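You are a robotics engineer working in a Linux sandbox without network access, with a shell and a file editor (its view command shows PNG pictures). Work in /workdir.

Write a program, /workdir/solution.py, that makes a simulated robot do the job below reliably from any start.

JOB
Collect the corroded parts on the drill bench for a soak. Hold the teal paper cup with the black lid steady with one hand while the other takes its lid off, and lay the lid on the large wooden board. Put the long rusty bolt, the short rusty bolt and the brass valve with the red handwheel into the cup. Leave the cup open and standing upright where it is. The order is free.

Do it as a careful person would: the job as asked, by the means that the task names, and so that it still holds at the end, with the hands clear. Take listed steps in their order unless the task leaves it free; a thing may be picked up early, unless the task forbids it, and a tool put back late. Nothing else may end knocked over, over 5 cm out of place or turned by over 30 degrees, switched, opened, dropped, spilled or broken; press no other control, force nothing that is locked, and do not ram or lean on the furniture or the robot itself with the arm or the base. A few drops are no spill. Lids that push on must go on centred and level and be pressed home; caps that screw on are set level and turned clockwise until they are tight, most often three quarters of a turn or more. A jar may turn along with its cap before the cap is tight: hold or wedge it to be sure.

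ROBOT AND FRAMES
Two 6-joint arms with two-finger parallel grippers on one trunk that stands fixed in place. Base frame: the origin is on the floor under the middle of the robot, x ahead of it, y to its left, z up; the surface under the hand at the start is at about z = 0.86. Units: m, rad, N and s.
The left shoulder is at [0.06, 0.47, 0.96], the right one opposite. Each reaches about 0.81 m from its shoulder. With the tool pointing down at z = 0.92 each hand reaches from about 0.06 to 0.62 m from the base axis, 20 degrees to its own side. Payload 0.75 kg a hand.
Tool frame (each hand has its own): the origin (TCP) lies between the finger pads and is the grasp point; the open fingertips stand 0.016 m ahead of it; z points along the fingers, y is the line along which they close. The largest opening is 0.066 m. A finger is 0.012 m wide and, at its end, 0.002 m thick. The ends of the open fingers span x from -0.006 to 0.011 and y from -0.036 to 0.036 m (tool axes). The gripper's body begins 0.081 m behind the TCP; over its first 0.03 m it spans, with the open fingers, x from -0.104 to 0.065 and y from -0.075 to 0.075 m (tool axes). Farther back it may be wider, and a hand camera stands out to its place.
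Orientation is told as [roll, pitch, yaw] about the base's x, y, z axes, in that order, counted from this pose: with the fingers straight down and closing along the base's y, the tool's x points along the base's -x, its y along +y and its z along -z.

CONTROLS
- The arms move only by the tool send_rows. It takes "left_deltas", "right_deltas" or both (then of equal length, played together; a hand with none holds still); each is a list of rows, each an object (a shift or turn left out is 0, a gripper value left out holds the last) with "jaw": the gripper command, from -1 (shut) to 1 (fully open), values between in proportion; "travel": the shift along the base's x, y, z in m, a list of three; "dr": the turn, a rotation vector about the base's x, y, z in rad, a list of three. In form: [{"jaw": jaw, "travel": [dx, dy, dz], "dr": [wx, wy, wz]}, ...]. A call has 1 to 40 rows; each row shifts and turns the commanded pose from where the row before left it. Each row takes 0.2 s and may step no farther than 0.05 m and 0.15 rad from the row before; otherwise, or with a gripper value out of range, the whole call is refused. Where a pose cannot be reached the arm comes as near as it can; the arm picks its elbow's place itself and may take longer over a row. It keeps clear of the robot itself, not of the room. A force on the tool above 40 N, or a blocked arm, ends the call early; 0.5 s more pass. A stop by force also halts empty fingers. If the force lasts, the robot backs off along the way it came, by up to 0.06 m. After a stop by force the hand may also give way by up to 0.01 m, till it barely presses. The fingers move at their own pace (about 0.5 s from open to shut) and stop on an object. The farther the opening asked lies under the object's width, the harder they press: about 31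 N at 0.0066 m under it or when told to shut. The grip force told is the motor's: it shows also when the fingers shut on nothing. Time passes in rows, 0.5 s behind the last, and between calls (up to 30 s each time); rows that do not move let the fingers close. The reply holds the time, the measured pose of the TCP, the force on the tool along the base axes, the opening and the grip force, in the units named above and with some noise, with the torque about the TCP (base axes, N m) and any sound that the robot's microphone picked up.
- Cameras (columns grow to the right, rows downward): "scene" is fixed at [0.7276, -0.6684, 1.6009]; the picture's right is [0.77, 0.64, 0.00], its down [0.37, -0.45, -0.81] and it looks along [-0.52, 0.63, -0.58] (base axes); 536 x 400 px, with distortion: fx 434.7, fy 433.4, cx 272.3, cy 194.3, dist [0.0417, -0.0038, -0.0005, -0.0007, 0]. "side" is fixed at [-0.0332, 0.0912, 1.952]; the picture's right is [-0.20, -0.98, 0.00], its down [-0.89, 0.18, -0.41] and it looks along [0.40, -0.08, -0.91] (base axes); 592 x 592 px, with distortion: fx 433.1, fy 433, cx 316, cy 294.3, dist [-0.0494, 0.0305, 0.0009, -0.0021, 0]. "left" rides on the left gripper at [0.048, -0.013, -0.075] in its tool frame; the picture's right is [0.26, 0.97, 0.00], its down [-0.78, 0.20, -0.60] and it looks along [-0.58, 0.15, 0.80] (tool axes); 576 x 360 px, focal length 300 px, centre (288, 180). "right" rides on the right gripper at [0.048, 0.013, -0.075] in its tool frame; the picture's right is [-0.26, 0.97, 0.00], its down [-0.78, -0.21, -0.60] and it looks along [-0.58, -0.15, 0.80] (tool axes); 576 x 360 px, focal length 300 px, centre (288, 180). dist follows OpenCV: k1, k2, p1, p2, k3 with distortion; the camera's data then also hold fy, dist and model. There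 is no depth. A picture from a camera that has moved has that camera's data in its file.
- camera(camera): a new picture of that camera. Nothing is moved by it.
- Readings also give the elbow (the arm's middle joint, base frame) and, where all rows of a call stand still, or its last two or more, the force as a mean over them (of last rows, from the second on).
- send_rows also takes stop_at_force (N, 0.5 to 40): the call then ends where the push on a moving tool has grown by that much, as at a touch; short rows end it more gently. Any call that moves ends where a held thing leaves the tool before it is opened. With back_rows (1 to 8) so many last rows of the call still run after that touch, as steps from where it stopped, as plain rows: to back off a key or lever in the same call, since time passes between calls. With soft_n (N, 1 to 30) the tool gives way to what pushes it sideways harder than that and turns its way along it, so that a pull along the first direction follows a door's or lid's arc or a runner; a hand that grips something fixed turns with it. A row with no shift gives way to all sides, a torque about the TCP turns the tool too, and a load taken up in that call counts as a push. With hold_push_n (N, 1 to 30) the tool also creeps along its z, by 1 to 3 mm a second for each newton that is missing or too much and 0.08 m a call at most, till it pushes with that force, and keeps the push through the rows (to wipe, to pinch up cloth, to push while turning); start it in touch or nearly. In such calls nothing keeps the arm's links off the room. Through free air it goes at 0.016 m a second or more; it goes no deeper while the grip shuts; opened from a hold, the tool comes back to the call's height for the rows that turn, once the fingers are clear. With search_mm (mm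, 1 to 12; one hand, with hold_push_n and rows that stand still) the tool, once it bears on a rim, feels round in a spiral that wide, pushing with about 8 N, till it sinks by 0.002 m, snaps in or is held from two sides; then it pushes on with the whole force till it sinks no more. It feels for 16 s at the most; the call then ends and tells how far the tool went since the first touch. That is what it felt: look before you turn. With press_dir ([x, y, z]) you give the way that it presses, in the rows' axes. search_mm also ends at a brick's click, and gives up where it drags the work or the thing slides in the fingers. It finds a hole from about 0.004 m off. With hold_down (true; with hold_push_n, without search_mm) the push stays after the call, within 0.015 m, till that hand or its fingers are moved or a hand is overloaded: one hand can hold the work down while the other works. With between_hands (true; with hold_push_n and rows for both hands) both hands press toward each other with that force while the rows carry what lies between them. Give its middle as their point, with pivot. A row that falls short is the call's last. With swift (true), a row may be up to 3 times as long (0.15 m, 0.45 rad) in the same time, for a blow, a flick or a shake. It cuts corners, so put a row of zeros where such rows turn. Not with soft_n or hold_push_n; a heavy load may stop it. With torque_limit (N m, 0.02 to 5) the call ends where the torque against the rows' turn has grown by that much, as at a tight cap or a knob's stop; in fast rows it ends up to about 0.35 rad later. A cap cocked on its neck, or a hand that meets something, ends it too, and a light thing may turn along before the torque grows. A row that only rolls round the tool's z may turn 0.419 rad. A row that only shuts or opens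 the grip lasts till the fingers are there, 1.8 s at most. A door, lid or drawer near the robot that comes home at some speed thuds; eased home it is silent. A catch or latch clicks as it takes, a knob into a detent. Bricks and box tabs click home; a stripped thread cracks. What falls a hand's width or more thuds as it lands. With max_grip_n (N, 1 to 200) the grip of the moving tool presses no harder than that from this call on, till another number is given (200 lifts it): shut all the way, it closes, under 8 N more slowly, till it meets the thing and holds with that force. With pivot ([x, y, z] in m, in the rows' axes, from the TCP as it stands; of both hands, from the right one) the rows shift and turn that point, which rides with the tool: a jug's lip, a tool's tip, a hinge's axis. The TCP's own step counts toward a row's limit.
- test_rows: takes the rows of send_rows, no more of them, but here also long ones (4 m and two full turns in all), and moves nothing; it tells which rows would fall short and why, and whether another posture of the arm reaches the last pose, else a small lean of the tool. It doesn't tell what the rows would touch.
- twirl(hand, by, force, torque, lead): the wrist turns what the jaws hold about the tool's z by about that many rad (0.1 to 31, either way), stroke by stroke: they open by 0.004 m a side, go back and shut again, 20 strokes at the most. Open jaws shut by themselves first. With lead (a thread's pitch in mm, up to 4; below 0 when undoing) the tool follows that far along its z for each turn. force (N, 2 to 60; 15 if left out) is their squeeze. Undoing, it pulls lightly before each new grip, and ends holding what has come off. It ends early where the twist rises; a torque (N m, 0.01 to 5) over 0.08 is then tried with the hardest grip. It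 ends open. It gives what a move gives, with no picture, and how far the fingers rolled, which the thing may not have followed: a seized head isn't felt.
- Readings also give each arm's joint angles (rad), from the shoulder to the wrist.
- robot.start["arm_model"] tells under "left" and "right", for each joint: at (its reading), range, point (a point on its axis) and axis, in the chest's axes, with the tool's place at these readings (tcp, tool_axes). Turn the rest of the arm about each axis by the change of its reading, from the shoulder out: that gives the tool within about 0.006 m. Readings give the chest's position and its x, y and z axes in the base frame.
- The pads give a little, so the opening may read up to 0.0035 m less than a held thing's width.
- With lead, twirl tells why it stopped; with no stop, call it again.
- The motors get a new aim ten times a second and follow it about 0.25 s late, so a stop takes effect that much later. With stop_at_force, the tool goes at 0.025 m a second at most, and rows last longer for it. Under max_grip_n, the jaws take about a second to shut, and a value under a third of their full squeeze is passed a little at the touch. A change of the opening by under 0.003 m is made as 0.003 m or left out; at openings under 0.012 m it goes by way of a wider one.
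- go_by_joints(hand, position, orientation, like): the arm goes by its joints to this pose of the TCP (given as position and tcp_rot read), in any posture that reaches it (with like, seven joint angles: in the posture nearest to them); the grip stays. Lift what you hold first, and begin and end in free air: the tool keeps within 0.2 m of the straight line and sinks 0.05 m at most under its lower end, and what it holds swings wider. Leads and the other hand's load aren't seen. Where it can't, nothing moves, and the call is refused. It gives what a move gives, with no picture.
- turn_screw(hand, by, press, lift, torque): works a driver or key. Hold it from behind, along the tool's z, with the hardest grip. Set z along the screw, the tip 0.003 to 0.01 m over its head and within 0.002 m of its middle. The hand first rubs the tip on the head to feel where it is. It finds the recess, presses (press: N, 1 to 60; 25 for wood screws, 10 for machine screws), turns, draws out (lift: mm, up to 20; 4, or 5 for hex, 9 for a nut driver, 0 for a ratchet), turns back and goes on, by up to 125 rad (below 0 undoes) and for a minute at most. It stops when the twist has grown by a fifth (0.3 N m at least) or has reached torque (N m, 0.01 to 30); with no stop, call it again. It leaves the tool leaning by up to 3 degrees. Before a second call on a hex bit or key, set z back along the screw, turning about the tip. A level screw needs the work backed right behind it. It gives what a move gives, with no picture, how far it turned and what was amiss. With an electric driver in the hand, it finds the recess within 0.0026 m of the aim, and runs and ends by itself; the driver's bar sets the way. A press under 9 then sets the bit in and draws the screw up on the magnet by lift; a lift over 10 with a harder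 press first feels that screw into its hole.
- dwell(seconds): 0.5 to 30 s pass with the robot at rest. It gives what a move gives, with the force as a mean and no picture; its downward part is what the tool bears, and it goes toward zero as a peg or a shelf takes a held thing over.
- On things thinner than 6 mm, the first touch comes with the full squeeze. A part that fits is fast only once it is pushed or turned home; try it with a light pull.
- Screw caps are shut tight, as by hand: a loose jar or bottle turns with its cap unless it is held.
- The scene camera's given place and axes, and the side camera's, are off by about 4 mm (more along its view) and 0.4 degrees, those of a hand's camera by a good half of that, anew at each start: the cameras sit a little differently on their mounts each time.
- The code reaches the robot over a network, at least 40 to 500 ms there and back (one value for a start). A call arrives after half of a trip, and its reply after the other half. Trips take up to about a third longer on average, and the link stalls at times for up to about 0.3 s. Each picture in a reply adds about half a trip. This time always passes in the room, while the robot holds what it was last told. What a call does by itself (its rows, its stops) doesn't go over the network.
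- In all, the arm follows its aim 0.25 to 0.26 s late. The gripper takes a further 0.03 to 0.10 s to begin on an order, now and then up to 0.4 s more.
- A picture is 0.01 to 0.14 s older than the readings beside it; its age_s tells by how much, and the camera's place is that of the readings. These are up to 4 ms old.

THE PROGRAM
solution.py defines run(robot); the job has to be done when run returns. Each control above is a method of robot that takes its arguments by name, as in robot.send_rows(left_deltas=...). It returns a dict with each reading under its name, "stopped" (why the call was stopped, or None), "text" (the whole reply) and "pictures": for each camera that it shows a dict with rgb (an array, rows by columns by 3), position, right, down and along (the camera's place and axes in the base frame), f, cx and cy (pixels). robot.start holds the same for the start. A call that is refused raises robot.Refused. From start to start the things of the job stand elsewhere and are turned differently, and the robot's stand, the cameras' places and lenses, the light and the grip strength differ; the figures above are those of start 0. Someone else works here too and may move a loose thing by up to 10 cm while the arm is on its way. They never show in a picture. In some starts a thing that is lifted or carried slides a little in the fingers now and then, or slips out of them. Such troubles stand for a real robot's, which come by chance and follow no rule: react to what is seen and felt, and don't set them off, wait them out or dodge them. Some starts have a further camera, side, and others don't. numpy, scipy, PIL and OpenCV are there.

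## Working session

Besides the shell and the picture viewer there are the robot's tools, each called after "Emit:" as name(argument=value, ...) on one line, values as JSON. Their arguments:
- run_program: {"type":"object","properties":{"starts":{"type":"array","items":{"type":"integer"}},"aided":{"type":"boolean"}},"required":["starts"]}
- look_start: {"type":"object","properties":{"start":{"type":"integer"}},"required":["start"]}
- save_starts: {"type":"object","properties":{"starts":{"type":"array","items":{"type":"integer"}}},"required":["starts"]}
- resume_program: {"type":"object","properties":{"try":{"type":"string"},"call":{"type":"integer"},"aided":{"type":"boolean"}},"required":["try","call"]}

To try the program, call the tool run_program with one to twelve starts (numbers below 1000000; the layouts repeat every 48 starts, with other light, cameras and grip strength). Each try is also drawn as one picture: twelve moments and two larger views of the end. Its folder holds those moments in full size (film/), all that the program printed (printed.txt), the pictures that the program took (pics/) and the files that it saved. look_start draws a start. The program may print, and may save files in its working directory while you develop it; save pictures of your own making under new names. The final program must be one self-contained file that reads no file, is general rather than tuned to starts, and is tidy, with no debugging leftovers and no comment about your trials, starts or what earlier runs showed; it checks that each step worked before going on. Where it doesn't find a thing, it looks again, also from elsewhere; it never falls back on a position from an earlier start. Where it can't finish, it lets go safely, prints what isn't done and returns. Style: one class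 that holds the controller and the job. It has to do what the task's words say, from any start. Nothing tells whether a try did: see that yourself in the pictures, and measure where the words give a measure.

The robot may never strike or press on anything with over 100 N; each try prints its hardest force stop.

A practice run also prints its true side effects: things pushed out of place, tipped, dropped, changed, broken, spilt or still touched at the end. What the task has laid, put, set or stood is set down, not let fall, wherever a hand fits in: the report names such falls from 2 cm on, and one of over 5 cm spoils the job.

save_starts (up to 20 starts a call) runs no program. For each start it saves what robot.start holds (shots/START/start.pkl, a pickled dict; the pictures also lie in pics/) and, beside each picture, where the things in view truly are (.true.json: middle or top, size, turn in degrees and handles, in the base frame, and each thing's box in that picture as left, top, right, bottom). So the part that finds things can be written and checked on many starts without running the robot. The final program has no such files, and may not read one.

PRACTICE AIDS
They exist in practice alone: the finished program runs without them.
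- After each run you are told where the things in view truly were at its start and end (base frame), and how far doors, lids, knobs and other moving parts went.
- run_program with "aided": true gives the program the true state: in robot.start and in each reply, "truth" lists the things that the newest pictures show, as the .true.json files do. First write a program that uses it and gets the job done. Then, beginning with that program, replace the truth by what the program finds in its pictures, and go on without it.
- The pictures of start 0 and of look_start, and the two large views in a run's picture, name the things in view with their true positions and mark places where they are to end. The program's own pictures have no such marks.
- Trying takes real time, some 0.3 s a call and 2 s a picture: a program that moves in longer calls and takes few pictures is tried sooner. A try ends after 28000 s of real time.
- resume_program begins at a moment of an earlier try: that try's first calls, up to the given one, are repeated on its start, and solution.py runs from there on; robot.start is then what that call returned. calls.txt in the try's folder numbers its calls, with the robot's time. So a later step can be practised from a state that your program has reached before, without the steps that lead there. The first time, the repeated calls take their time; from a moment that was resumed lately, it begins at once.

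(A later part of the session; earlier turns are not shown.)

Emit:
run_program(starts=[126,127,129,130,134,136,137,138,139,141], aided=true)

```text
start 126: the program ran to its end; ended at 476 s after 276 calls; force stops 1, the hardest at 40 N; side effects: coffee cup tipped; coffee cup was pushed out of place; picture: runs/061_start126/film.png
truly, at the start (base frame, m): paper coffee cup middle [0.386, 0.049, 0.941], turned -86.0 degrees; long rusty bolt middle [0.346, -0.126, 0.868], turned -134.0 degrees; short rusty bolt middle [0.272, -0.249, 0.868], turned -122.0 degrees; tarnished brass valve middle [0.283, -0.367, 0.888], turned -75.0 degrees; drill vise screw middle [0.403, 0.455, 1.07], turned to -0.0 degrees (shut 0.0, open 2520.0); drill vise jaw middle [0.48, 0.455, 1.069], slid to -0.0 (shut 0.0, open 0.028); drill press chuck middle [0.535, 0.455, 1.212], turned to 0.0 degrees (shut 0.0, open 360.0); drill press switch middle [0.47, 0.455, 1.331], turned to -0.0 degrees (shut 0.0, open 50.0); drill press table middle [0.54, 0.455, 1.041], slid to 0.06 (shut 0.0, open 0.08); drill press feed lever middle [0.57, 0.369, 1.33], turned to -0.0 degrees (shut 0.0, open 160.0); cup lid middle [0.386, 0.049, 1.032], turned -86.0 degrees; table crank middle [0.67, 0.383, 1.068], turned to -0.0 degrees (shut -2160.0, open 720.0)
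truly, at the end (base frame, m): paper coffee cup middle [0.392, 0.136, 0.897], turned -131.0 degrees; long rusty bolt middle [0.372, 0.121, 0.887], turned -23.0 degrees; short rusty bolt middle [0.368, 0.165, 0.887], turned -17.0 degrees; tarnished brass valve middle [0.365, 0.146, 0.891], turned 159.0 degrees; drill vise screw middle [0.403, 0.455, 1.07], turned to -0.0 degrees (shut 0.0, open 2520.0); drill press switch middle [0.47, 0.455, 1.331], turned to -0.0 degrees (shut 0.0, open 50.0); drill vise jaw middle [0.48, 0.455, 1.069], slid to -0.0 (shut 0.0, open 0.028); drill press chuck middle [0.535, 0.455, 1.212], turned to 0.0 degrees (shut 0.0, open 360.0); drill press table middle [0.54, 0.455, 1.041], slid to 0.06 (shut 0.0, open 0.08); drill press feed lever middle [0.57, 0.369, 1.33], turned to -0.0 degrees (shut 0.0, open 160.0); pine block middle [0.5, -0.459, 0.875], turned 0.0 degrees
truly, parts that move: drill vise screw turns from 0 (shut) to 2520 (open) degrees: -0 at the start, -0 to -0 on the way, -0 at the end; drill vise jaw slides from 0 (shut) to 28 (open) mm: -0 at the start, -0 to -0 on the way, -0 at the end; drill press chuck turns from 0 (shut) to 360 (open) degrees: 0 at the start, 0 to 0 on the way, 0 at the end; drill press switch turns from 0 (shut) to 50 (open) degrees: -0 at the start, -0 to -0 on the way, -0 at the end; drill press table slides from 0 (shut) to 80 (open) mm: 60 at the start, 60 to 60 on the way, 60 at the end; drill press feed lever turns from 0 (shut) to 160 (open) degrees: -0 at the start, -0 to -0 on the way, -0 at the end; table crank turns from -2160 (shut) to 720 (open) degrees: -0 at the start, -0 to -0 on the way, -0 at the end; belt cover turns from 0 (shut) to 100 (open) degrees: -0 at the start, -0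 to -0 on the way, -0 at the end
Not done, or not seen to be: leaving the cup upright in its place

start 127: the program ran to its end; ended at 384 s after 254 calls; force stops 0; side effects: none; picture: runs/061_start127/film.png
truly, at the start (base frame, m): paper coffee cup middle [0.364, 0.167, 0.941], turned -67.0 degrees; long rusty bolt middle [0.493, 0.007, 0.868], turned 176.0 degrees; short rusty bolt middle [0.324, -0.185, 0.868], turned -81.0 degrees; tarnished brass valve middle [0.522, -0.229, 0.888], turned 70.0 degrees; drill vise screw middle [0.453, 0.455, 1.07], turned to -0.0 degrees (shut 0.0, open 2520.0); drill vise jaw middle [0.53, 0.455, 1.069], slid to -0.0 (shut 0.0, open 0.028); drill press switch middle [0.52, 0.455, 1.331], turned to -0.0 degrees (shut 0.0, open 50.0); drill press chuck middle [0.585, 0.455, 1.212], turned to 0.0 degrees (shut 0.0, open 360.0); drill press table middle [0.59, 0.455, 1.041], slid to 0.06 (shut 0.0, open 0.08); drill press quill middle [0.585, 0.455, 1.303], slid to -0.0 (shut 0.0, open 0.07); cup lid middle [0.364, 0.167, 1.032], turned -67.0 degrees; drill press feed lever middle [0.62, 0.369, 1.33], turned to -0.0 degrees (shut 0.0, open 160.0); pine block middle [0.55, -0.332, 0.875], turned 0.0 degrees; table crank middle [0.72, 0.383, 1.068], turned to -0.0 degrees (shut -2160.0, open 720.0)
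truly, at the end (base frame, m): paper coffee cup middle [0.37, 0.161, 0.941], turned -71.0 degrees; long rusty bolt middle [0.377, 0.147, 0.92], turned 0.0 degrees; short rusty bolt middle [0.353, 0.162, 0.905], turned 33.0 degrees; tarnished brass valve middle [0.371, 0.164, 0.91], turned -109.0 degrees; drill vise screw middle [0.453, 0.455, 1.07], turned to -0.0 degrees (shut 0.0, open 2520.0); drill press switch middle [0.52, 0.455, 1.331], turned to -0.0 degrees (shut 0.0, open 50.0); drill vise jaw middle [0.53, 0.455, 1.069], slid to -0.0 (shut 0.0, open 0.028); drill press chuck middle [0.585, 0.455, 1.212], turned to 0.0 degrees (shut 0.0, open 360.0); drill press quill middle [0.585, 0.455, 1.303], slid to -0.0 (shut 0.0, open 0.07); drill press table middle [0.59, 0.455, 1.041], slid to 0.06 (shut 0.0, open 0.08); drill press feed lever middle [0.62, 0.369, 1.33], turned to -0.0 degrees (shut 0.0, open 160.0)
truly, parts that move: drill vise screw turns from 0 (shut) to 2520 (open) degrees: -0 at the start, -0 to -0 on the way, -0 at the end; drill vise jaw slides from 0 (shut) to 28 (open) mm: -0 at the start, -0 to -0 on the way, -0 at the end; drill press switch turns from 0 (shut) to 50 (open) degrees: -0 at the start, -0 to -0 on the way, -0 at the end; drill press chuck turns from 0 (shut) to 360 (open) degrees: 0 at the start, 0 to 0 on the way, 0 at the end; drill press table slides from 0 (shut) to 80 (open) mm: 60 at the start, 60 to 60 on the way, 60 at the end; drill press quill slides from 0 (shut) to 70 (open) mm: -0 at the start, -0 to -0 on the way, -0 at the end; drill press feed lever turns from 0 (shut) to 160 (open) degrees: -0 at the start, -0 to -0 on the way, -0 at the end; table crank turns from -2160 (shut) to 720 (open) degrees: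 -0 at the start, -0 to -0 on the way, -0 at the end
The job is done.

start 129: the program ran to its end; ended at 399 s after 271 calls; force stops 1, the hardest at 40 N; side effects: none; picture: runs/061_start129/film.png
truly, at the start (base frame, m): paper coffee cup middle [0.466, 0.124, 0.941], turned 17.0 degrees; long rusty bolt middle [0.401, 0.016, 0.868], turned 10.0 degrees; short rusty bolt middle [0.317, -0.207, 0.868], turned -106.0 degrees; tarnished brass valve middle [0.407, -0.168, 0.888], turned 141.0 degrees; drill vise screw middle [0.453, 0.355, 1.07], turned to -0.0 degrees (shut 0.0, open 2520.0); drill vise jaw middle [0.53, 0.355, 1.069], slid to -0.0 (shut 0.0, open 0.028); drill press switch middle [0.52, 0.355, 1.331], turned to -0.0 degrees (shut 0.0, open 50.0); drill press chuck middle [0.585, 0.355, 1.212], turned to 0.0 degrees (shut 0.0, open 360.0); drill press table middle [0.59, 0.355, 1.041], slid to 0.06 (shut 0.0, open 0.08); cup lid middle [0.466, 0.124, 1.032], turned 17.0 degrees; pine block middle [0.55, -0.326, 0.875], turned 0.0 degrees; drill press feed lever middle [0.62, 0.269, 1.33], turned to -0.0 degrees (shut 0.0, open 160.0)
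truly, at the end (base frame, m): paper coffee cup middle [0.46, 0.122, 0.941], turned 21.0 degrees; long rusty bolt middle [0.478, 0.116, 0.92], turned -144.0 degrees; short rusty bolt middle [0.443, 0.123, 0.905], turned 26.0 degrees; tarnished brass valve middle [0.461, 0.125, 0.91], turned -121.0 degrees; drill vise screw middle [0.453, 0.355, 1.07], turned to -0.0 degrees (shut 0.0, open 2520.0); drill press switch middle [0.52, 0.355, 1.331], turned to -0.0 degrees (shut 0.0, open 50.0); drill vise jaw middle [0.53, 0.355, 1.069], slid to -0.0 (shut 0.0, open 0.028); drill press chuck middle [0.585, 0.355, 1.212], turned to 0.0 degrees (shut 0.0, open 360.0); drill press table middle [0.59, 0.355, 1.041], slid to 0.06 (shut 0.0, open 0.08)
truly, parts that move: drill vise screw turns from 0 (shut) to 2520 (open) degrees: -0 at the start, -0 to -0 on the way, -0 at the end; drill vise jaw slides from 0 (shut) to 28 (open) mm: -0 at the start, -0 to -0 on the way, -0 at the end; drill press switch turns from 0 (shut) to 50 (open) degrees: -0 at the start, -0 to -0 on the way, -0 at the end; drill press chuck turns from 0 (shut) to 360 (open) degrees: 0 at the start, 0 to 0 on the way, 0 at the end; drill press table slides from 0 (shut) to 80 (open) mm: 60 at the start, 60 to 60 on the way, 60 at the end; drill press feed lever turns from 0 (shut) to 160 (open) degrees: -0 at the start, -0 to -0 on the way, -0 at the end; table crank turns from -2160 (shut) to 720 (open) degrees: -0 at the start, -0 to -0 on the way, -0 at the end; drill press quill slides from 0 (shut) to 70 (open) mm: -0 at the start, -0 to -0 on the way, -0 at the end
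The job is done.

start 130: the program ran to its end; ended at 438 s after 269 calls; force stops 1, the hardest at 40 N; side effects: none; picture: runs/061_start130/film.png
truly, at the start (base frame, m): paper coffee cup middle [0.353, 0.181, 0.941], turned 110.0 degrees; long rusty bolt middle [0.387, -0.06, 0.868], turned 29.0 degrees; short rusty bolt middle [0.306, -0.181, 0.868], turned 152.0 degrees; tarnished brass valve middle [0.347, -0.27, 0.888], turned -59.0 degrees; drill vise screw middle [0.403, 0.505, 1.07], turned to -0.0 degrees (shut 0.0, open 2520.0); drill vise jaw middle [0.48, 0.505, 1.069], slid to -0.0 (shut 0.0, open 0.028); drill press chuck middle [0.535, 0.505, 1.212], turned to 0.0 degrees (shut 0.0, open 360.0); drill press switch middle [0.47, 0.505, 1.331], turned to -0.0 degrees (shut 0.0, open 50.0); drill press table middle [0.54, 0.505, 1.041], slid to 0.06 (shut 0.0, open 0.08); drill press quill middle [0.535, 0.505, 1.303], slid to -0.0 (shut 0.0, open 0.07); cup lid middle [0.353, 0.181, 1.032], turned 110.0 degrees; drill press feed lever middle [0.57, 0.419, 1.33], turned to -0.0 degrees (shut 0.0, open 160.0); pine block middle [0.5, -0.409, 0.875], turned 0.0 degrees; table crank middle [0.67, 0.433, 1.068], turned to -0.0 degrees (shut -2160.0, open 720.0)
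truly, at the end (base frame, m): paper coffee cup middle [0.354, 0.181, 0.941], turned 107.0 degrees; long rusty bolt middle [0.367, 0.169, 0.92], turned 66.0 degrees; short rusty bolt middle [0.338, 0.177, 0.905], turned 61.0 degrees; tarnished brass valve middle [0.356, 0.184, 0.91], turned -112.0 degrees; drill vise screw middle [0.403, 0.505, 1.07], turned to -0.0 degrees (shut 0.0, open 2520.0); drill press switch middle [0.47, 0.505, 1.331], turned to -0.0 degrees (shut 0.0, open 50.0); drill vise jaw middle [0.48, 0.505, 1.069], slid to -0.0 (shut 0.0, open 0.028); drill press chuck middle [0.535, 0.505, 1.212], turned to 0.0 degrees (shut 0.0, open 360.0); drill press quill middle [0.535, 0.505, 1.303], slid to -0.0 (shut 0.0, open 0.07); drill press table middle [0.54, 0.505, 1.041], slid to 0.06 (shut 0.0, open 0.08); drill press feed lever middle [0.57, 0.419, 1.33], turned to -0.0 degrees (shut 0.0, open 160.0); pine block middle [0.5, -0.409, 0.875], turned 0.0 degrees
truly, parts that move: drill vise screw turns from 0 (shut) to 2520 (open) degrees: -0 at the start, -0 to -0 on the way, -0 at the end; drill vise jaw slides from 0 (shut) to 28 (open) mm: -0 at the start, -0 to -0 on the way, -0 at the end; drill press chuck turns from 0 (shut) to 360 (open) degrees: 0 at the start, 0 to 0 on the way, 0 at the end; drill press switch turns from 0 (shut) to 50 (open) degrees: -0 at the start, -0 to -0 on the way, -0 at the end; drill press table slides from 0 (shut) to 80 (open) mm: 60 at the start, 60 to 60 on the way, 60 at the end; drill press quill slides from 0 (shut) to 70 (open) mm: -0 at the start, -0 to -0 on the way, -0 at the end; drill press feed lever turns from 0 (shut) to 160 (open) degrees: -0 at the start, -0 to -0 on the way, -0 at the end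; table crank turns from -2160 (shut) to 720 (open) degrees: -0 at the start, -0 to -0 on the way, -0 at the end
The job is done.

start 134: the program ran to its end; ended at 362 s after 247 calls; force stops 0; side effects: none; picture: runs/061_start134/film.png
truly, at the start (base frame, m): paper coffee cup middle [0.296, 0.085, 0.941], turned -160.0 degrees; long rusty bolt middle [0.289, -0.073, 0.868], turned 154.0 degrees; short rusty bolt middle [0.405, -0.149, 0.868], turned -123.0 degrees; tarnished brass valve middle [0.564, -0.204, 0.888], turned 31.0 degrees; drill vise screw middle [0.403, 0.505, 1.07], turned to -0.0 degrees (shut 0.0, open 2520.0); drill vise jaw middle [0.48, 0.505, 1.069], slid to -0.0 (shut 0.0, open 0.028); drill press chuck middle [0.535, 0.505, 1.212], turned to 0.0 degrees (shut 0.0, open 360.0); drill press switch middle [0.47, 0.505, 1.331], turned to -0.0 degrees (shut 0.0, open 50.0); drill press table middle [0.54, 0.505, 1.041], slid to 0.06 (shut 0.0, open 0.08); drill press quill middle [0.535, 0.505, 1.303], slid to -0.0 (shut 0.0, open 0.07); drill press feed lever middle [0.57, 0.419, 1.33], turned to -0.0 degrees (shut 0.0, open 160.0); cup lid middle [0.296, 0.085, 1.032], turned -160.0 degrees; table crank middle [0.67, 0.433, 1.068], turned to -0.0 degrees (shut -2160.0, open 720.0); pine block middle [0.545, -0.35, 0.875], turned 0.0 degrees
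truly, at the end (base frame, m): paper coffee cup middle [0.298, 0.085, 0.941], turned -160.0 degrees; long rusty bolt middle [0.315, 0.09, 0.92], turned 69.0 degrees; short rusty bolt middle [0.278, 0.089, 0.906], turned 108.0 degrees; tarnished brass valve middle [0.298, 0.088, 0.91], turned -95.0 degrees; drill vise screw middle [0.403, 0.505, 1.07], turned to -0.0 degrees (shut 0.0, open 2520.0); drill press switch middle [0.47, 0.505, 1.331], turned to -0.0 degrees (shut 0.0, open 50.0); drill vise jaw middle [0.48, 0.505, 1.069], slid to -0.0 (shut 0.0, open 0.028); drill press chuck middle [0.535, 0.505, 1.212], turned to 0.0 degrees (shut 0.0, open 360.0); drill press quill middle [0.535, 0.505, 1.303], slid to -0.0 (shut 0.0, open 0.07); drill press table middle [0.54, 0.505, 1.041], slid to 0.06 (shut 0.0, open 0.08); drill press feed lever middle [0.57, 0.419, 1.33], turned to -0.0 degrees (shut 0.0, open 160.0)
truly, parts that move: drill vise screw turns from 0 (shut) to 2520 (open) degrees: -0 at the start, -0 to -0 on the way, -0 at the end; drill vise jaw slides from 0 (shut) to 28 (open) mm: -0 at the start, -0 to -0 on the way, -0 at the end; drill press chuck turns from 0 (shut) to 360 (open) degrees: 0 at the start, 0 to 0 on the way, 0 at the end; drill press switch turns from 0 (shut) to 50 (open) degrees: -0 at the start, -0 to -0 on the way, -0 at the end; drill press table slides from 0 (shut) to 80 (open) mm: 60 at the start, 60 to 60 on the way, 60 at the end; drill press quill slides from 0 (shut) to 70 (open) mm: -0 at the start, -0 to -0 on the way, -0 at the end; drill press feed lever turns from 0 (shut) to 160 (open) degrees: -0 at the start, -0 to -0 on the way, -0 at the end; table crank turns from -2160 (shut) to 720 (open) degrees: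 -0 at the start, -0 to -0 on the way, -0 at the end
The job is done.

start 136: the program ran to its end; ended at 697 s after 523 calls; force stops 0; side effects: none; picture: runs/061_start136/film.png
truly, at the start (base frame, m): paper coffee cup middle [0.419, 0.065, 0.941], turned -58.0 degrees; long rusty bolt middle [0.397, -0.105, 0.868], turned -142.0 degrees; short rusty bolt middle [0.5, -0.224, 0.868], turned -161.0 degrees; tarnished brass valve middle [0.353, -0.293, 0.888], turned -142.0 degrees; drill vise screw middle [0.453, 0.505, 1.07], turned to -0.0 degrees (shut 0.0, open 2520.0); drill vise jaw middle [0.53, 0.505, 1.069], slid to -0.0 (shut 0.0, open 0.028); drill press switch middle [0.52, 0.505, 1.331], turned to -0.0 degrees (shut 0.0, open 50.0); drill press chuck middle [0.585, 0.505, 1.212], turned to 0.0 degrees (shut 0.0, open 360.0); drill press table middle [0.59, 0.505, 1.041], slid to 0.06 (shut 0.0, open 0.08); drill press feed lever middle [0.62, 0.419, 1.33], turned to -0.0 degrees (shut 0.0, open 160.0); pine block middle [0.55, -0.455, 0.875], turned 0.0 degrees; cup lid middle [0.419, 0.065, 1.032], turned -58.0 degrees
truly, at the end (base frame, m): paper coffee cup middle [0.421, 0.063, 0.941], turned -58.0 degrees; long rusty bolt middle [0.436, 0.056, 0.92], turned 22.0 degrees; short rusty bolt middle [0.424, 0.012, 0.868], turned -148.0 degrees; tarnished brass valve middle [0.421, 0.066, 0.91], turned 83.0 degrees; drill vise screw middle [0.453, 0.505, 1.07], turned to -0.0 degrees (shut 0.0, open 2520.0); drill press switch middle [0.52, 0.505, 1.331], turned to -0.0 degrees (shut 0.0, open 50.0); drill vise jaw middle [0.53, 0.505, 1.069], slid to -0.0 (shut 0.0, open 0.028); drill press chuck middle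 [0.585, 0.505, 1.212], turned to 0.0 degrees (shut 0.0, open 360.0); drill press table middle [0.59, 0.505, 1.041], slid to 0.06 (shut 0.0, open 0.08); drill press feed lever middle [0.62, 0.419, 1.33], turned to -0.0 degrees (shut 0.0, open 160.0)
truly, parts that move: drill vise screw turns from 0 (shut) to 2520 (open) degrees: -0 at the start, -0 to -0 on the way, -0 at the end; drill vise jaw slides from 0 (shut) to 28 (open) mm: -0 at the start, -0 to -0 on the way, -0 at the end; drill press switch turns from 0 (shut) to 50 (open) degrees: -0 at the start, -0 to -0 on the way, -0 at the end; drill press chuck turns from 0 (shut) to 360 (open) degrees: 0 at the start, 0 to 0 on the way, 0 at the end; drill press table slides from 0 (shut) to 80 (open) mm: 60 at the start, 60 to 60 on the way, 60 at the end; drill press feed lever turns from 0 (shut) to 160 (open) degrees: -0 at the start, -0 to -0 on the way, -0 at the end; table crank turns from -2160 (shut) to 720 (open) degrees: -0 at the start, -0 to -0 on the way, -0 at the end
Not done, or not seen to be: putting the short bolt into the cup

start 137: the program ran to its end; ended at 396 s after 262 calls; force stops 0; side effects: none; picture: runs/061_start137/film.png
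truly, at the start (base frame, m): paper coffee cup middle [0.381, 0.168, 0.941], turned 83.0 degrees; long rusty bolt middle [0.502, -0.093, 0.868], turned 82.0 degrees; short rusty bolt middle [0.32, -0.13, 0.868], turned 44.0 degrees; tarnished brass valve middle [0.402, -0.335, 0.888], turned -97.0 degrees; drill vise screw middle [0.403, 0.305, 1.07], turned to -0.0 degrees (shut 0.0, open 2520.0); drill vise jaw middle [0.48, 0.305, 1.069], slid to -0.0 (shut 0.0, open 0.028); drill press chuck middle [0.535, 0.305, 1.212], turned to 0.0 degrees (shut 0.0, open 360.0); drill press switch middle [0.47, 0.305, 1.331], turned to -0.0 degrees (shut 0.0, open 50.0); drill press table middle [0.54, 0.305, 1.041], slid to 0.06 (shut 0.0, open 0.08); drill press quill middle [0.535, 0.305, 1.303], slid to -0.0 (shut 0.0, open 0.07); cup lid middle [0.381, 0.168, 1.032], turned 83.0 degrees; pine block middle [0.5, -0.372, 0.875], turned 0.0 degrees; drill press feed lever middle [0.57, 0.219, 1.33], turned to -0.0 degrees (shut 0.0, open 160.0); table crank middle [0.67, 0.233, 1.068], turned to -0.0 degrees (shut -2160.0, open 720.0)
truly, at the end (base frame, m): paper coffee cup middle [0.385, 0.165, 0.941], turned 81.0 degrees; long rusty bolt middle [0.402, 0.163, 0.92], turned -120.0 degrees; short rusty bolt middle [0.369, 0.161, 0.905], turned 62.0 degrees; tarnished brass valve middle [0.386, 0.168, 0.91], turned 69.0 degrees; drill vise screw middle [0.403, 0.305, 1.07], turned to -0.0 degrees (shut 0.0, open 2520.0); drill press switch middle [0.47, 0.305, 1.331], turned to -0.0 degrees (shut 0.0, open 50.0); drill vise jaw middle [0.48, 0.305, 1.069], slid to -0.0 (shut 0.0, open 0.028); drill press chuck middle [0.535, 0.305, 1.212], turned to 0.0 degrees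 (shut 0.0, open 360.0); drill press quill middle [0.535, 0.305, 1.303], slid to -0.0 (shut 0.0, open 0.07); drill press table middle [0.54, 0.305, 1.041], slid to 0.06 (shut 0.0, open 0.08); pine block middle [0.5, -0.372, 0.875], turned 0.0 degrees
truly, parts that move: drill vise screw turns from 0 (shut) to 2520 (open) degrees: -0 at the start, -0 to -0 on the way, -0 at the end; drill vise jaw slides from 0 (shut) to 28 (open) mm: -0 at the start, -0 to -0 on the way, -0 at the end; drill press chuck turns from 0 (shut) to 360 (open) degrees: 0 at the start, 0 to 0 on the way, 0 at the end; drill press switch turns from 0 (shut) to 50 (open) degrees: -0 at the start, -0 to -0 on the way, -0 at the end; drill press table slides from 0 (shut) to 80 (open) mm: 60 at the start, 60 to 60 on the way, 60 at the end; drill press quill slides from 0 (shut) to 70 (open) mm: -0 at the start, -0 to -0 on the way, -0 at the end; drill press feed lever turns from 0 (shut) to 160 (open) degrees: -0 at the start, -0 to -0 on the way, -0 at the end; table crank turns from -2160 (shut) to 720 (open) degrees: -0 at the start, -0 to -0 on the way, -0 at the end
The job is done.

start 138: the program ran to its end; ended at 535 s after 336 calls; force stops 1, the hardest at 57 N; side effects: none; picture: runs/061_start138/film.png
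truly, at the start (base frame, m): paper coffee cup middle [0.357, 0.129, 0.941], turned -51.0 degrees; long rusty bolt middle [0.338, -0.207, 0.868], turned 5.0 degrees; short rusty bolt middle [0.498, -0.244, 0.868], turned 99.0 degrees; tarnished brass valve middle [0.262, -0.293, 0.888], turned -86.0 degrees; drill vise screw middle [0.403, 0.505, 1.07], turned to -0.0 degrees (shut 0.0, open 2520.0); drill vise jaw middle [0.48, 0.505, 1.069], slid to -0.0 (shut 0.0, open 0.028); drill press chuck middle [0.535, 0.505, 1.212], turned to 0.0 degrees (shut 0.0, open 360.0); drill press switch middle [0.47, 0.505, 1.331], turned to -0.0 degrees (shut 0.0, open 50.0); drill press table middle [0.54, 0.505, 1.041], slid to 0.06 (shut 0.0, open 0.08); drill press quill middle [0.535, 0.505, 1.303], slid to -0.0 (shut 0.0, open 0.07); drill press feed lever middle [0.57, 0.419, 1.33], turned to -0.0 degrees (shut 0.0, open 160.0); pine block middle [0.5, -0.466, 0.875], turned 0.0 degrees; cup lid middle [0.357, 0.129, 1.032], turned -51.0 degrees; table crank middle [0.67, 0.433, 1.068], turned to -0.0 degrees (shut -2160.0, open 720.0)
truly, at the end (base frame, m): paper coffee cup middle [0.363, 0.123, 0.941], turned -50.0 degrees; long rusty bolt middle [0.379, 0.116, 0.92], turned 53.0 degrees; tarnished brass valve middle [0.363, 0.126, 0.91], turned -88.0 degrees; drill vise screw middle [0.403, 0.505, 1.07], turned to -0.0 degrees (shut 0.0, open 2520.0); drill press switch middle [0.47, 0.505, 1.331], turned to -0.0 degrees (shut 0.0, open 50.0); drill vise jaw middle [0.48, 0.505, 1.069], slid to -0.0 (shut 0.0, open 0.028); drill press chuck middle [0.535, 0.505, 1.212], turned to 0.0 degrees (shut 0.0, open 360.0); drill press quill middle [0.535, 0.505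, 1.303], slid to -0.0 (shut 0.0, open 0.07); drill press table middle [0.54, 0.505, 1.041], slid to 0.06 (shut 0.0, open 0.08); drill press feed lever middle [0.57, 0.419, 1.33], turned to -0.0 degrees (shut 0.0, open 160.0); pine block middle [0.5, -0.466, 0.875], turned 0.0 degrees
truly, parts that move: drill vise screw turns from 0 (shut) to 2520 (open) degrees: -0 at the start, -0 to -0 on the way, -0 at the end; drill vise jaw slides from 0 (shut) to 28 (open) mm: -0 at the start, -0 to -0 on the way, -0 at the end; drill press chuck turns from 0 (shut) to 360 (open) degrees: 0 at the start, 0 to 0 on the way, 0 at the end; drill press switch turns from 0 (shut) to 50 (open) degrees: -0 at the start, -0 to -0 on the way, -0 at the end; drill press table slides from 0 (shut) to 80 (open) mm: 60 at the start, 60 to 60 on the way, 60 at the end; drill press quill slides from 0 (shut) to 70 (open) mm: -0 at the start, -0 to -0 on the way, -0 at the end; drill press feed lever turns from 0 (shut) to 160 (open) degrees: -0 at the start, -0 to -0 on the way, -0 at the end; table crank turns from -2160 (shut) to 720 (open) degrees: -0 at the start, -0 to -0 on the way, -0 at the end
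The job is done.

start 139: the program ran to its end; ended at 455 s after 261 calls; force stops 0; side effects: none; picture: runs/061_start139/film.png
truly, at the start (base frame, m): paper coffee cup middle [0.386, 0.099, 0.941], turned -115.0 degrees; long rusty bolt middle [0.376, -0.064, 0.868], turned -72.0 degrees; short rusty bolt middle [0.492, -0.183, 0.868], turned -36.0 degrees; tarnished brass valve middle [0.446, -0.372, 0.888], turned 43.0 degrees; drill vise screw middle [0.453, 0.505, 1.07], turned to -0.0 degrees (shut 0.0, open 2520.0); drill vise jaw middle [0.53, 0.505, 1.069], slid to -0.0 (shut 0.0, open 0.028); drill press switch middle [0.52, 0.505, 1.331], turned to -0.0 degrees (shut 0.0, open 50.0); drill press chuck middle [0.585, 0.505, 1.212], turned to 0.0 degrees (shut 0.0, open 360.0); drill press table middle [0.59, 0.505, 1.041], slid to 0.06 (shut 0.0, open 0.08); drill press quill middle [0.585, 0.505, 1.303], slid to -0.0 (shut 0.0, open 0.07); cup lid middle [0.386, 0.099, 1.032], turned -115.0 degrees; drill press feed lever middle [0.62, 0.419, 1.33], turned to -0.0 degrees (shut 0.0, open 160.0); table crank middle [0.72, 0.433, 1.068], turned to -0.0 degrees (shut -2160.0, open 720.0)
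truly, at the end (base frame, m): paper coffee cup middle [0.395, 0.095, 0.941], turned -114.0 degrees; long rusty bolt middle [0.408, 0.086, 0.92], turned 109.0 degrees; short rusty bolt middle [0.378, 0.09, 0.905], turned 112.0 degrees; tarnished brass valve middle [0.395, 0.098, 0.91], turned -101.0 degrees; drill vise screw middle [0.453, 0.505, 1.07], turned to -0.0 degrees (shut 0.0, open 2520.0); drill press switch middle [0.52, 0.505, 1.331], turned to -0.0 degrees (shut 0.0, open 50.0); drill vise jaw middle [0.53, 0.505, 1.069], slid to -0.0 (shut 0.0, open 0.028); drill press chuck middle [0.585, 0.505, 1.212], turned to 0.0 degrees (shut 0.0, open 360.0); drill press quill middle [0.585, 0.505, 1.303], slid to -0.0 (shut 0.0, open 0.07); drill press table middle [0.59, 0.505, 1.041], slid to 0.06 (shut 0.0, open 0.08); drill press feed lever middle [0.62, 0.419, 1.33], turned to -0.0 degrees (shut 0.0, open 160.0)
truly, parts that move: drill vise screw turns from 0 (shut) to 2520 (open) degrees: -0 at the start, -0 to -0 on the way, -0 at the end; drill vise jaw slides from 0 (shut) to 28 (open) mm: -0 at the start, -0 to -0 on the way, -0 at the end; drill press switch turns from 0 (shut) to 50 (open) degrees: -0 at the start, -0 to -0 on the way, -0 at the end; drill press chuck turns from 0 (shut) to 360 (open) degrees: 0 at the start, 0 to 0 on the way, 0 at the end; drill press table slides from 0 (shut) to 80 (open) mm: 60 at the start, 60 to 60 on the way, 60 at the end; drill press quill slides from 0 (shut) to 70 (open) mm: -0 at the start, -0 to -0 on the way, -0 at the end; drill press feed lever turns from 0 (shut) to 160 (open) degrees: -0 at the start, -0 to -0 on the way, -0 at the end; table crank turns from -2160 (shut) to 720 (open) degrees: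 -0 at the start, -0 to -0 on the way, -0 at the end
The job is done.

start 141: the program ran to its end; ended at 444 s after 253 calls; force stops 1, the hardest at 41 N; side effects: none; picture: runs/061_start141/film.png
truly, at the start (base frame, m): paper coffee cup middle [0.352, 0.028, 0.941], turned -80.0 degrees; long rusty bolt middle [0.307, -0.158, 0.868], turned -20.0 degrees; short rusty bolt middle [0.265, -0.351, 0.868], turned -81.0 degrees; tarnished brass valve middle [0.431, -0.271, 0.888], turned -84.0 degrees; drill vise screw middle [0.403, 0.505, 1.07], turned to -0.0 degrees (shut 0.0, open 2520.0); drill vise jaw middle [0.48, 0.505, 1.069], slid to -0.0 (shut 0.0, open 0.028); drill press chuck middle [0.535, 0.505, 1.212], turned to 0.0 degrees (shut 0.0, open 360.0); drill press table middle [0.54, 0.505, 1.041], slid to 0.06 (shut 0.0, open 0.08); cup lid middle [0.352, 0.028, 1.032], turned -80.0 degrees; drill press feed lever middle [0.57, 0.419, 1.33], turned to -0.0 degrees (shut 0.0, open 160.0); table crank middle [0.67, 0.433, 1.068], turned to -0.0 degrees (shut -2160.0, open 720.0)
truly, at the end (base frame, m): paper coffee cup middle [0.357, 0.026, 0.941], turned -80.0 degrees; long rusty bolt middle [0.372, 0.018, 0.92], turned 57.0 degrees; short rusty bolt middle [0.342, 0.018, 0.905], turned 105.0 degrees; tarnished brass valve middle [0.357, 0.029, 0.91], turned 87.0 degrees; drill press feed lever middle [0.57, 0.419, 1.33], turned to -0.0 degrees (shut 0.0, open 160.0); pine block middle [0.5, -0.518, 0.875], turned 0.0 degrees
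truly, parts that move: drill vise screw turns from 0 (shut) to 2520 (open) degrees: -0 at the start, -0 to -0 on the way, -0 at the end; drill vise jaw slides from 0 (shut) to 28 (open) mm: -0 at the start, -0 to -0 on the way, -0 at the end; drill press chuck turns from 0 (shut) to 360 (open) degrees: 0 at the start, 0 to 0 on the way, 0 at the end; drill press table slides from 0 (shut) to 80 (open) mm: 60 at the start, 60 to 60 on the way, 60 at the end; drill press feed lever turns from 0 (shut) to 160 (open) degrees: -0 at the start, -0 to -0 on the way, -0 at the end; table crank turns from -2160 (shut) to 720 (open) degrees: -0 at the start, -0 to -0 on the way, -0 at the end; belt cover turns from 0 (shut) to 100 (open) degrees: -0 at the start, -0 to -0 on the way, -0 at the end
The job is done.
```

```bash
cd /workdir && ls && cat lg.sh && wc -l src/* && ls runs 2>/dev/null | tail -15
```

```text
__pycache__
bundle.pkl
crop.py
devrun.py
dots.pkl
dv.py
e1.py
e2.py
e3.py
e4.py
e5.py
e6.py
ed.py
exp.py
fing.py
fing2.py
fitcone.py
incup.pkl
k0.txt
k1.txt
kin.py
lg.sh
lib.py
lidviews.pkl
lv.py
main.py
mont.py
old_e_job_push.py
p1.py
p2.py
p3.py
p4.py
p5.py
p6.py
p7.py
p8.py
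pics
runs
shots
solution.py
src
start0
stub.py
summ.py
t1.py
t10.py
t11.py
t12.py
t13.py
t14.py
t15.py
t16.py
t17.py
t18.py
t19.py
t2.py
t20.py
t21.py
t22.py
t23.py
t24.py
t25.py
t26.py
t27.py
t28.py
t29.py
t3.py
t30.py
t31.py
t32.py
t33.py
t34.py
t35.py
t36.py
t37.py
t38.py
t4.py
t41.py
t42.py
t43.py
t5.py
t50.py
t51.py
t52.py
t53.py
t54.py
t55.py
t56.py
t57.py
t6.py
t7.py
t8.py
t9.py
top.py
view
vis.py
vl.py
vv.py
#!/bin/bash
# lg.sh N [pattern-to-drop]: the last N logs from 'prepare' on
for r in $(ls -d runs/* | tail -$1); do echo "== $r: $(tail -1 $r/printed.txt)"; grep -E "NOTE|REFUSED|False  |LOST" $r/log.txt | awk -v n=$(grep -m1 '<prepare' $r/log.txt | awk '{print $1}') '$1<n' | cut -c1-150; sed -n '/<prepare/,$p' $r/log.txt | grep -vE "${2:-<rest|<look_at|notice [a-z]* w0.[0-9]*$|sight [a-z]* True False|<collect|<free_from_part\(\) True|<hand_for.* right |drill|<survey\(\[\]|<release|<open_cup|<leave|<prepare|closed l|<regrip|^ *[0-9]+ +[0-9]+ +cal |REFUSED|closed r|<calibrate|notice|<look_into}" | sed -E 's/ f[01]\.[0-9]+m[01]\.[0-9]+b[01]\.[0-9]+c[01]\.[0-9]+//g; s/ w0\.[0-9]+//; s/,\{end[^}]*\}//; s/ from [0-9]+//; s/  +/ /g' | cut -c1-${W:-170}; done
  314 src/a_geometry.py
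  235 src/b_vision.py
  235 src/c_things.py
  474 src/d_controller.py
  548 src/e_job.py
    4 src/z_run.py
 1810 total
058_start119
058_start121
058_start125
059_start111
060_start110
061_start126
061_start127
061_start129
061_start130
061_start134
061_start136
061_start137
061_start138
061_start139
061_start141
```

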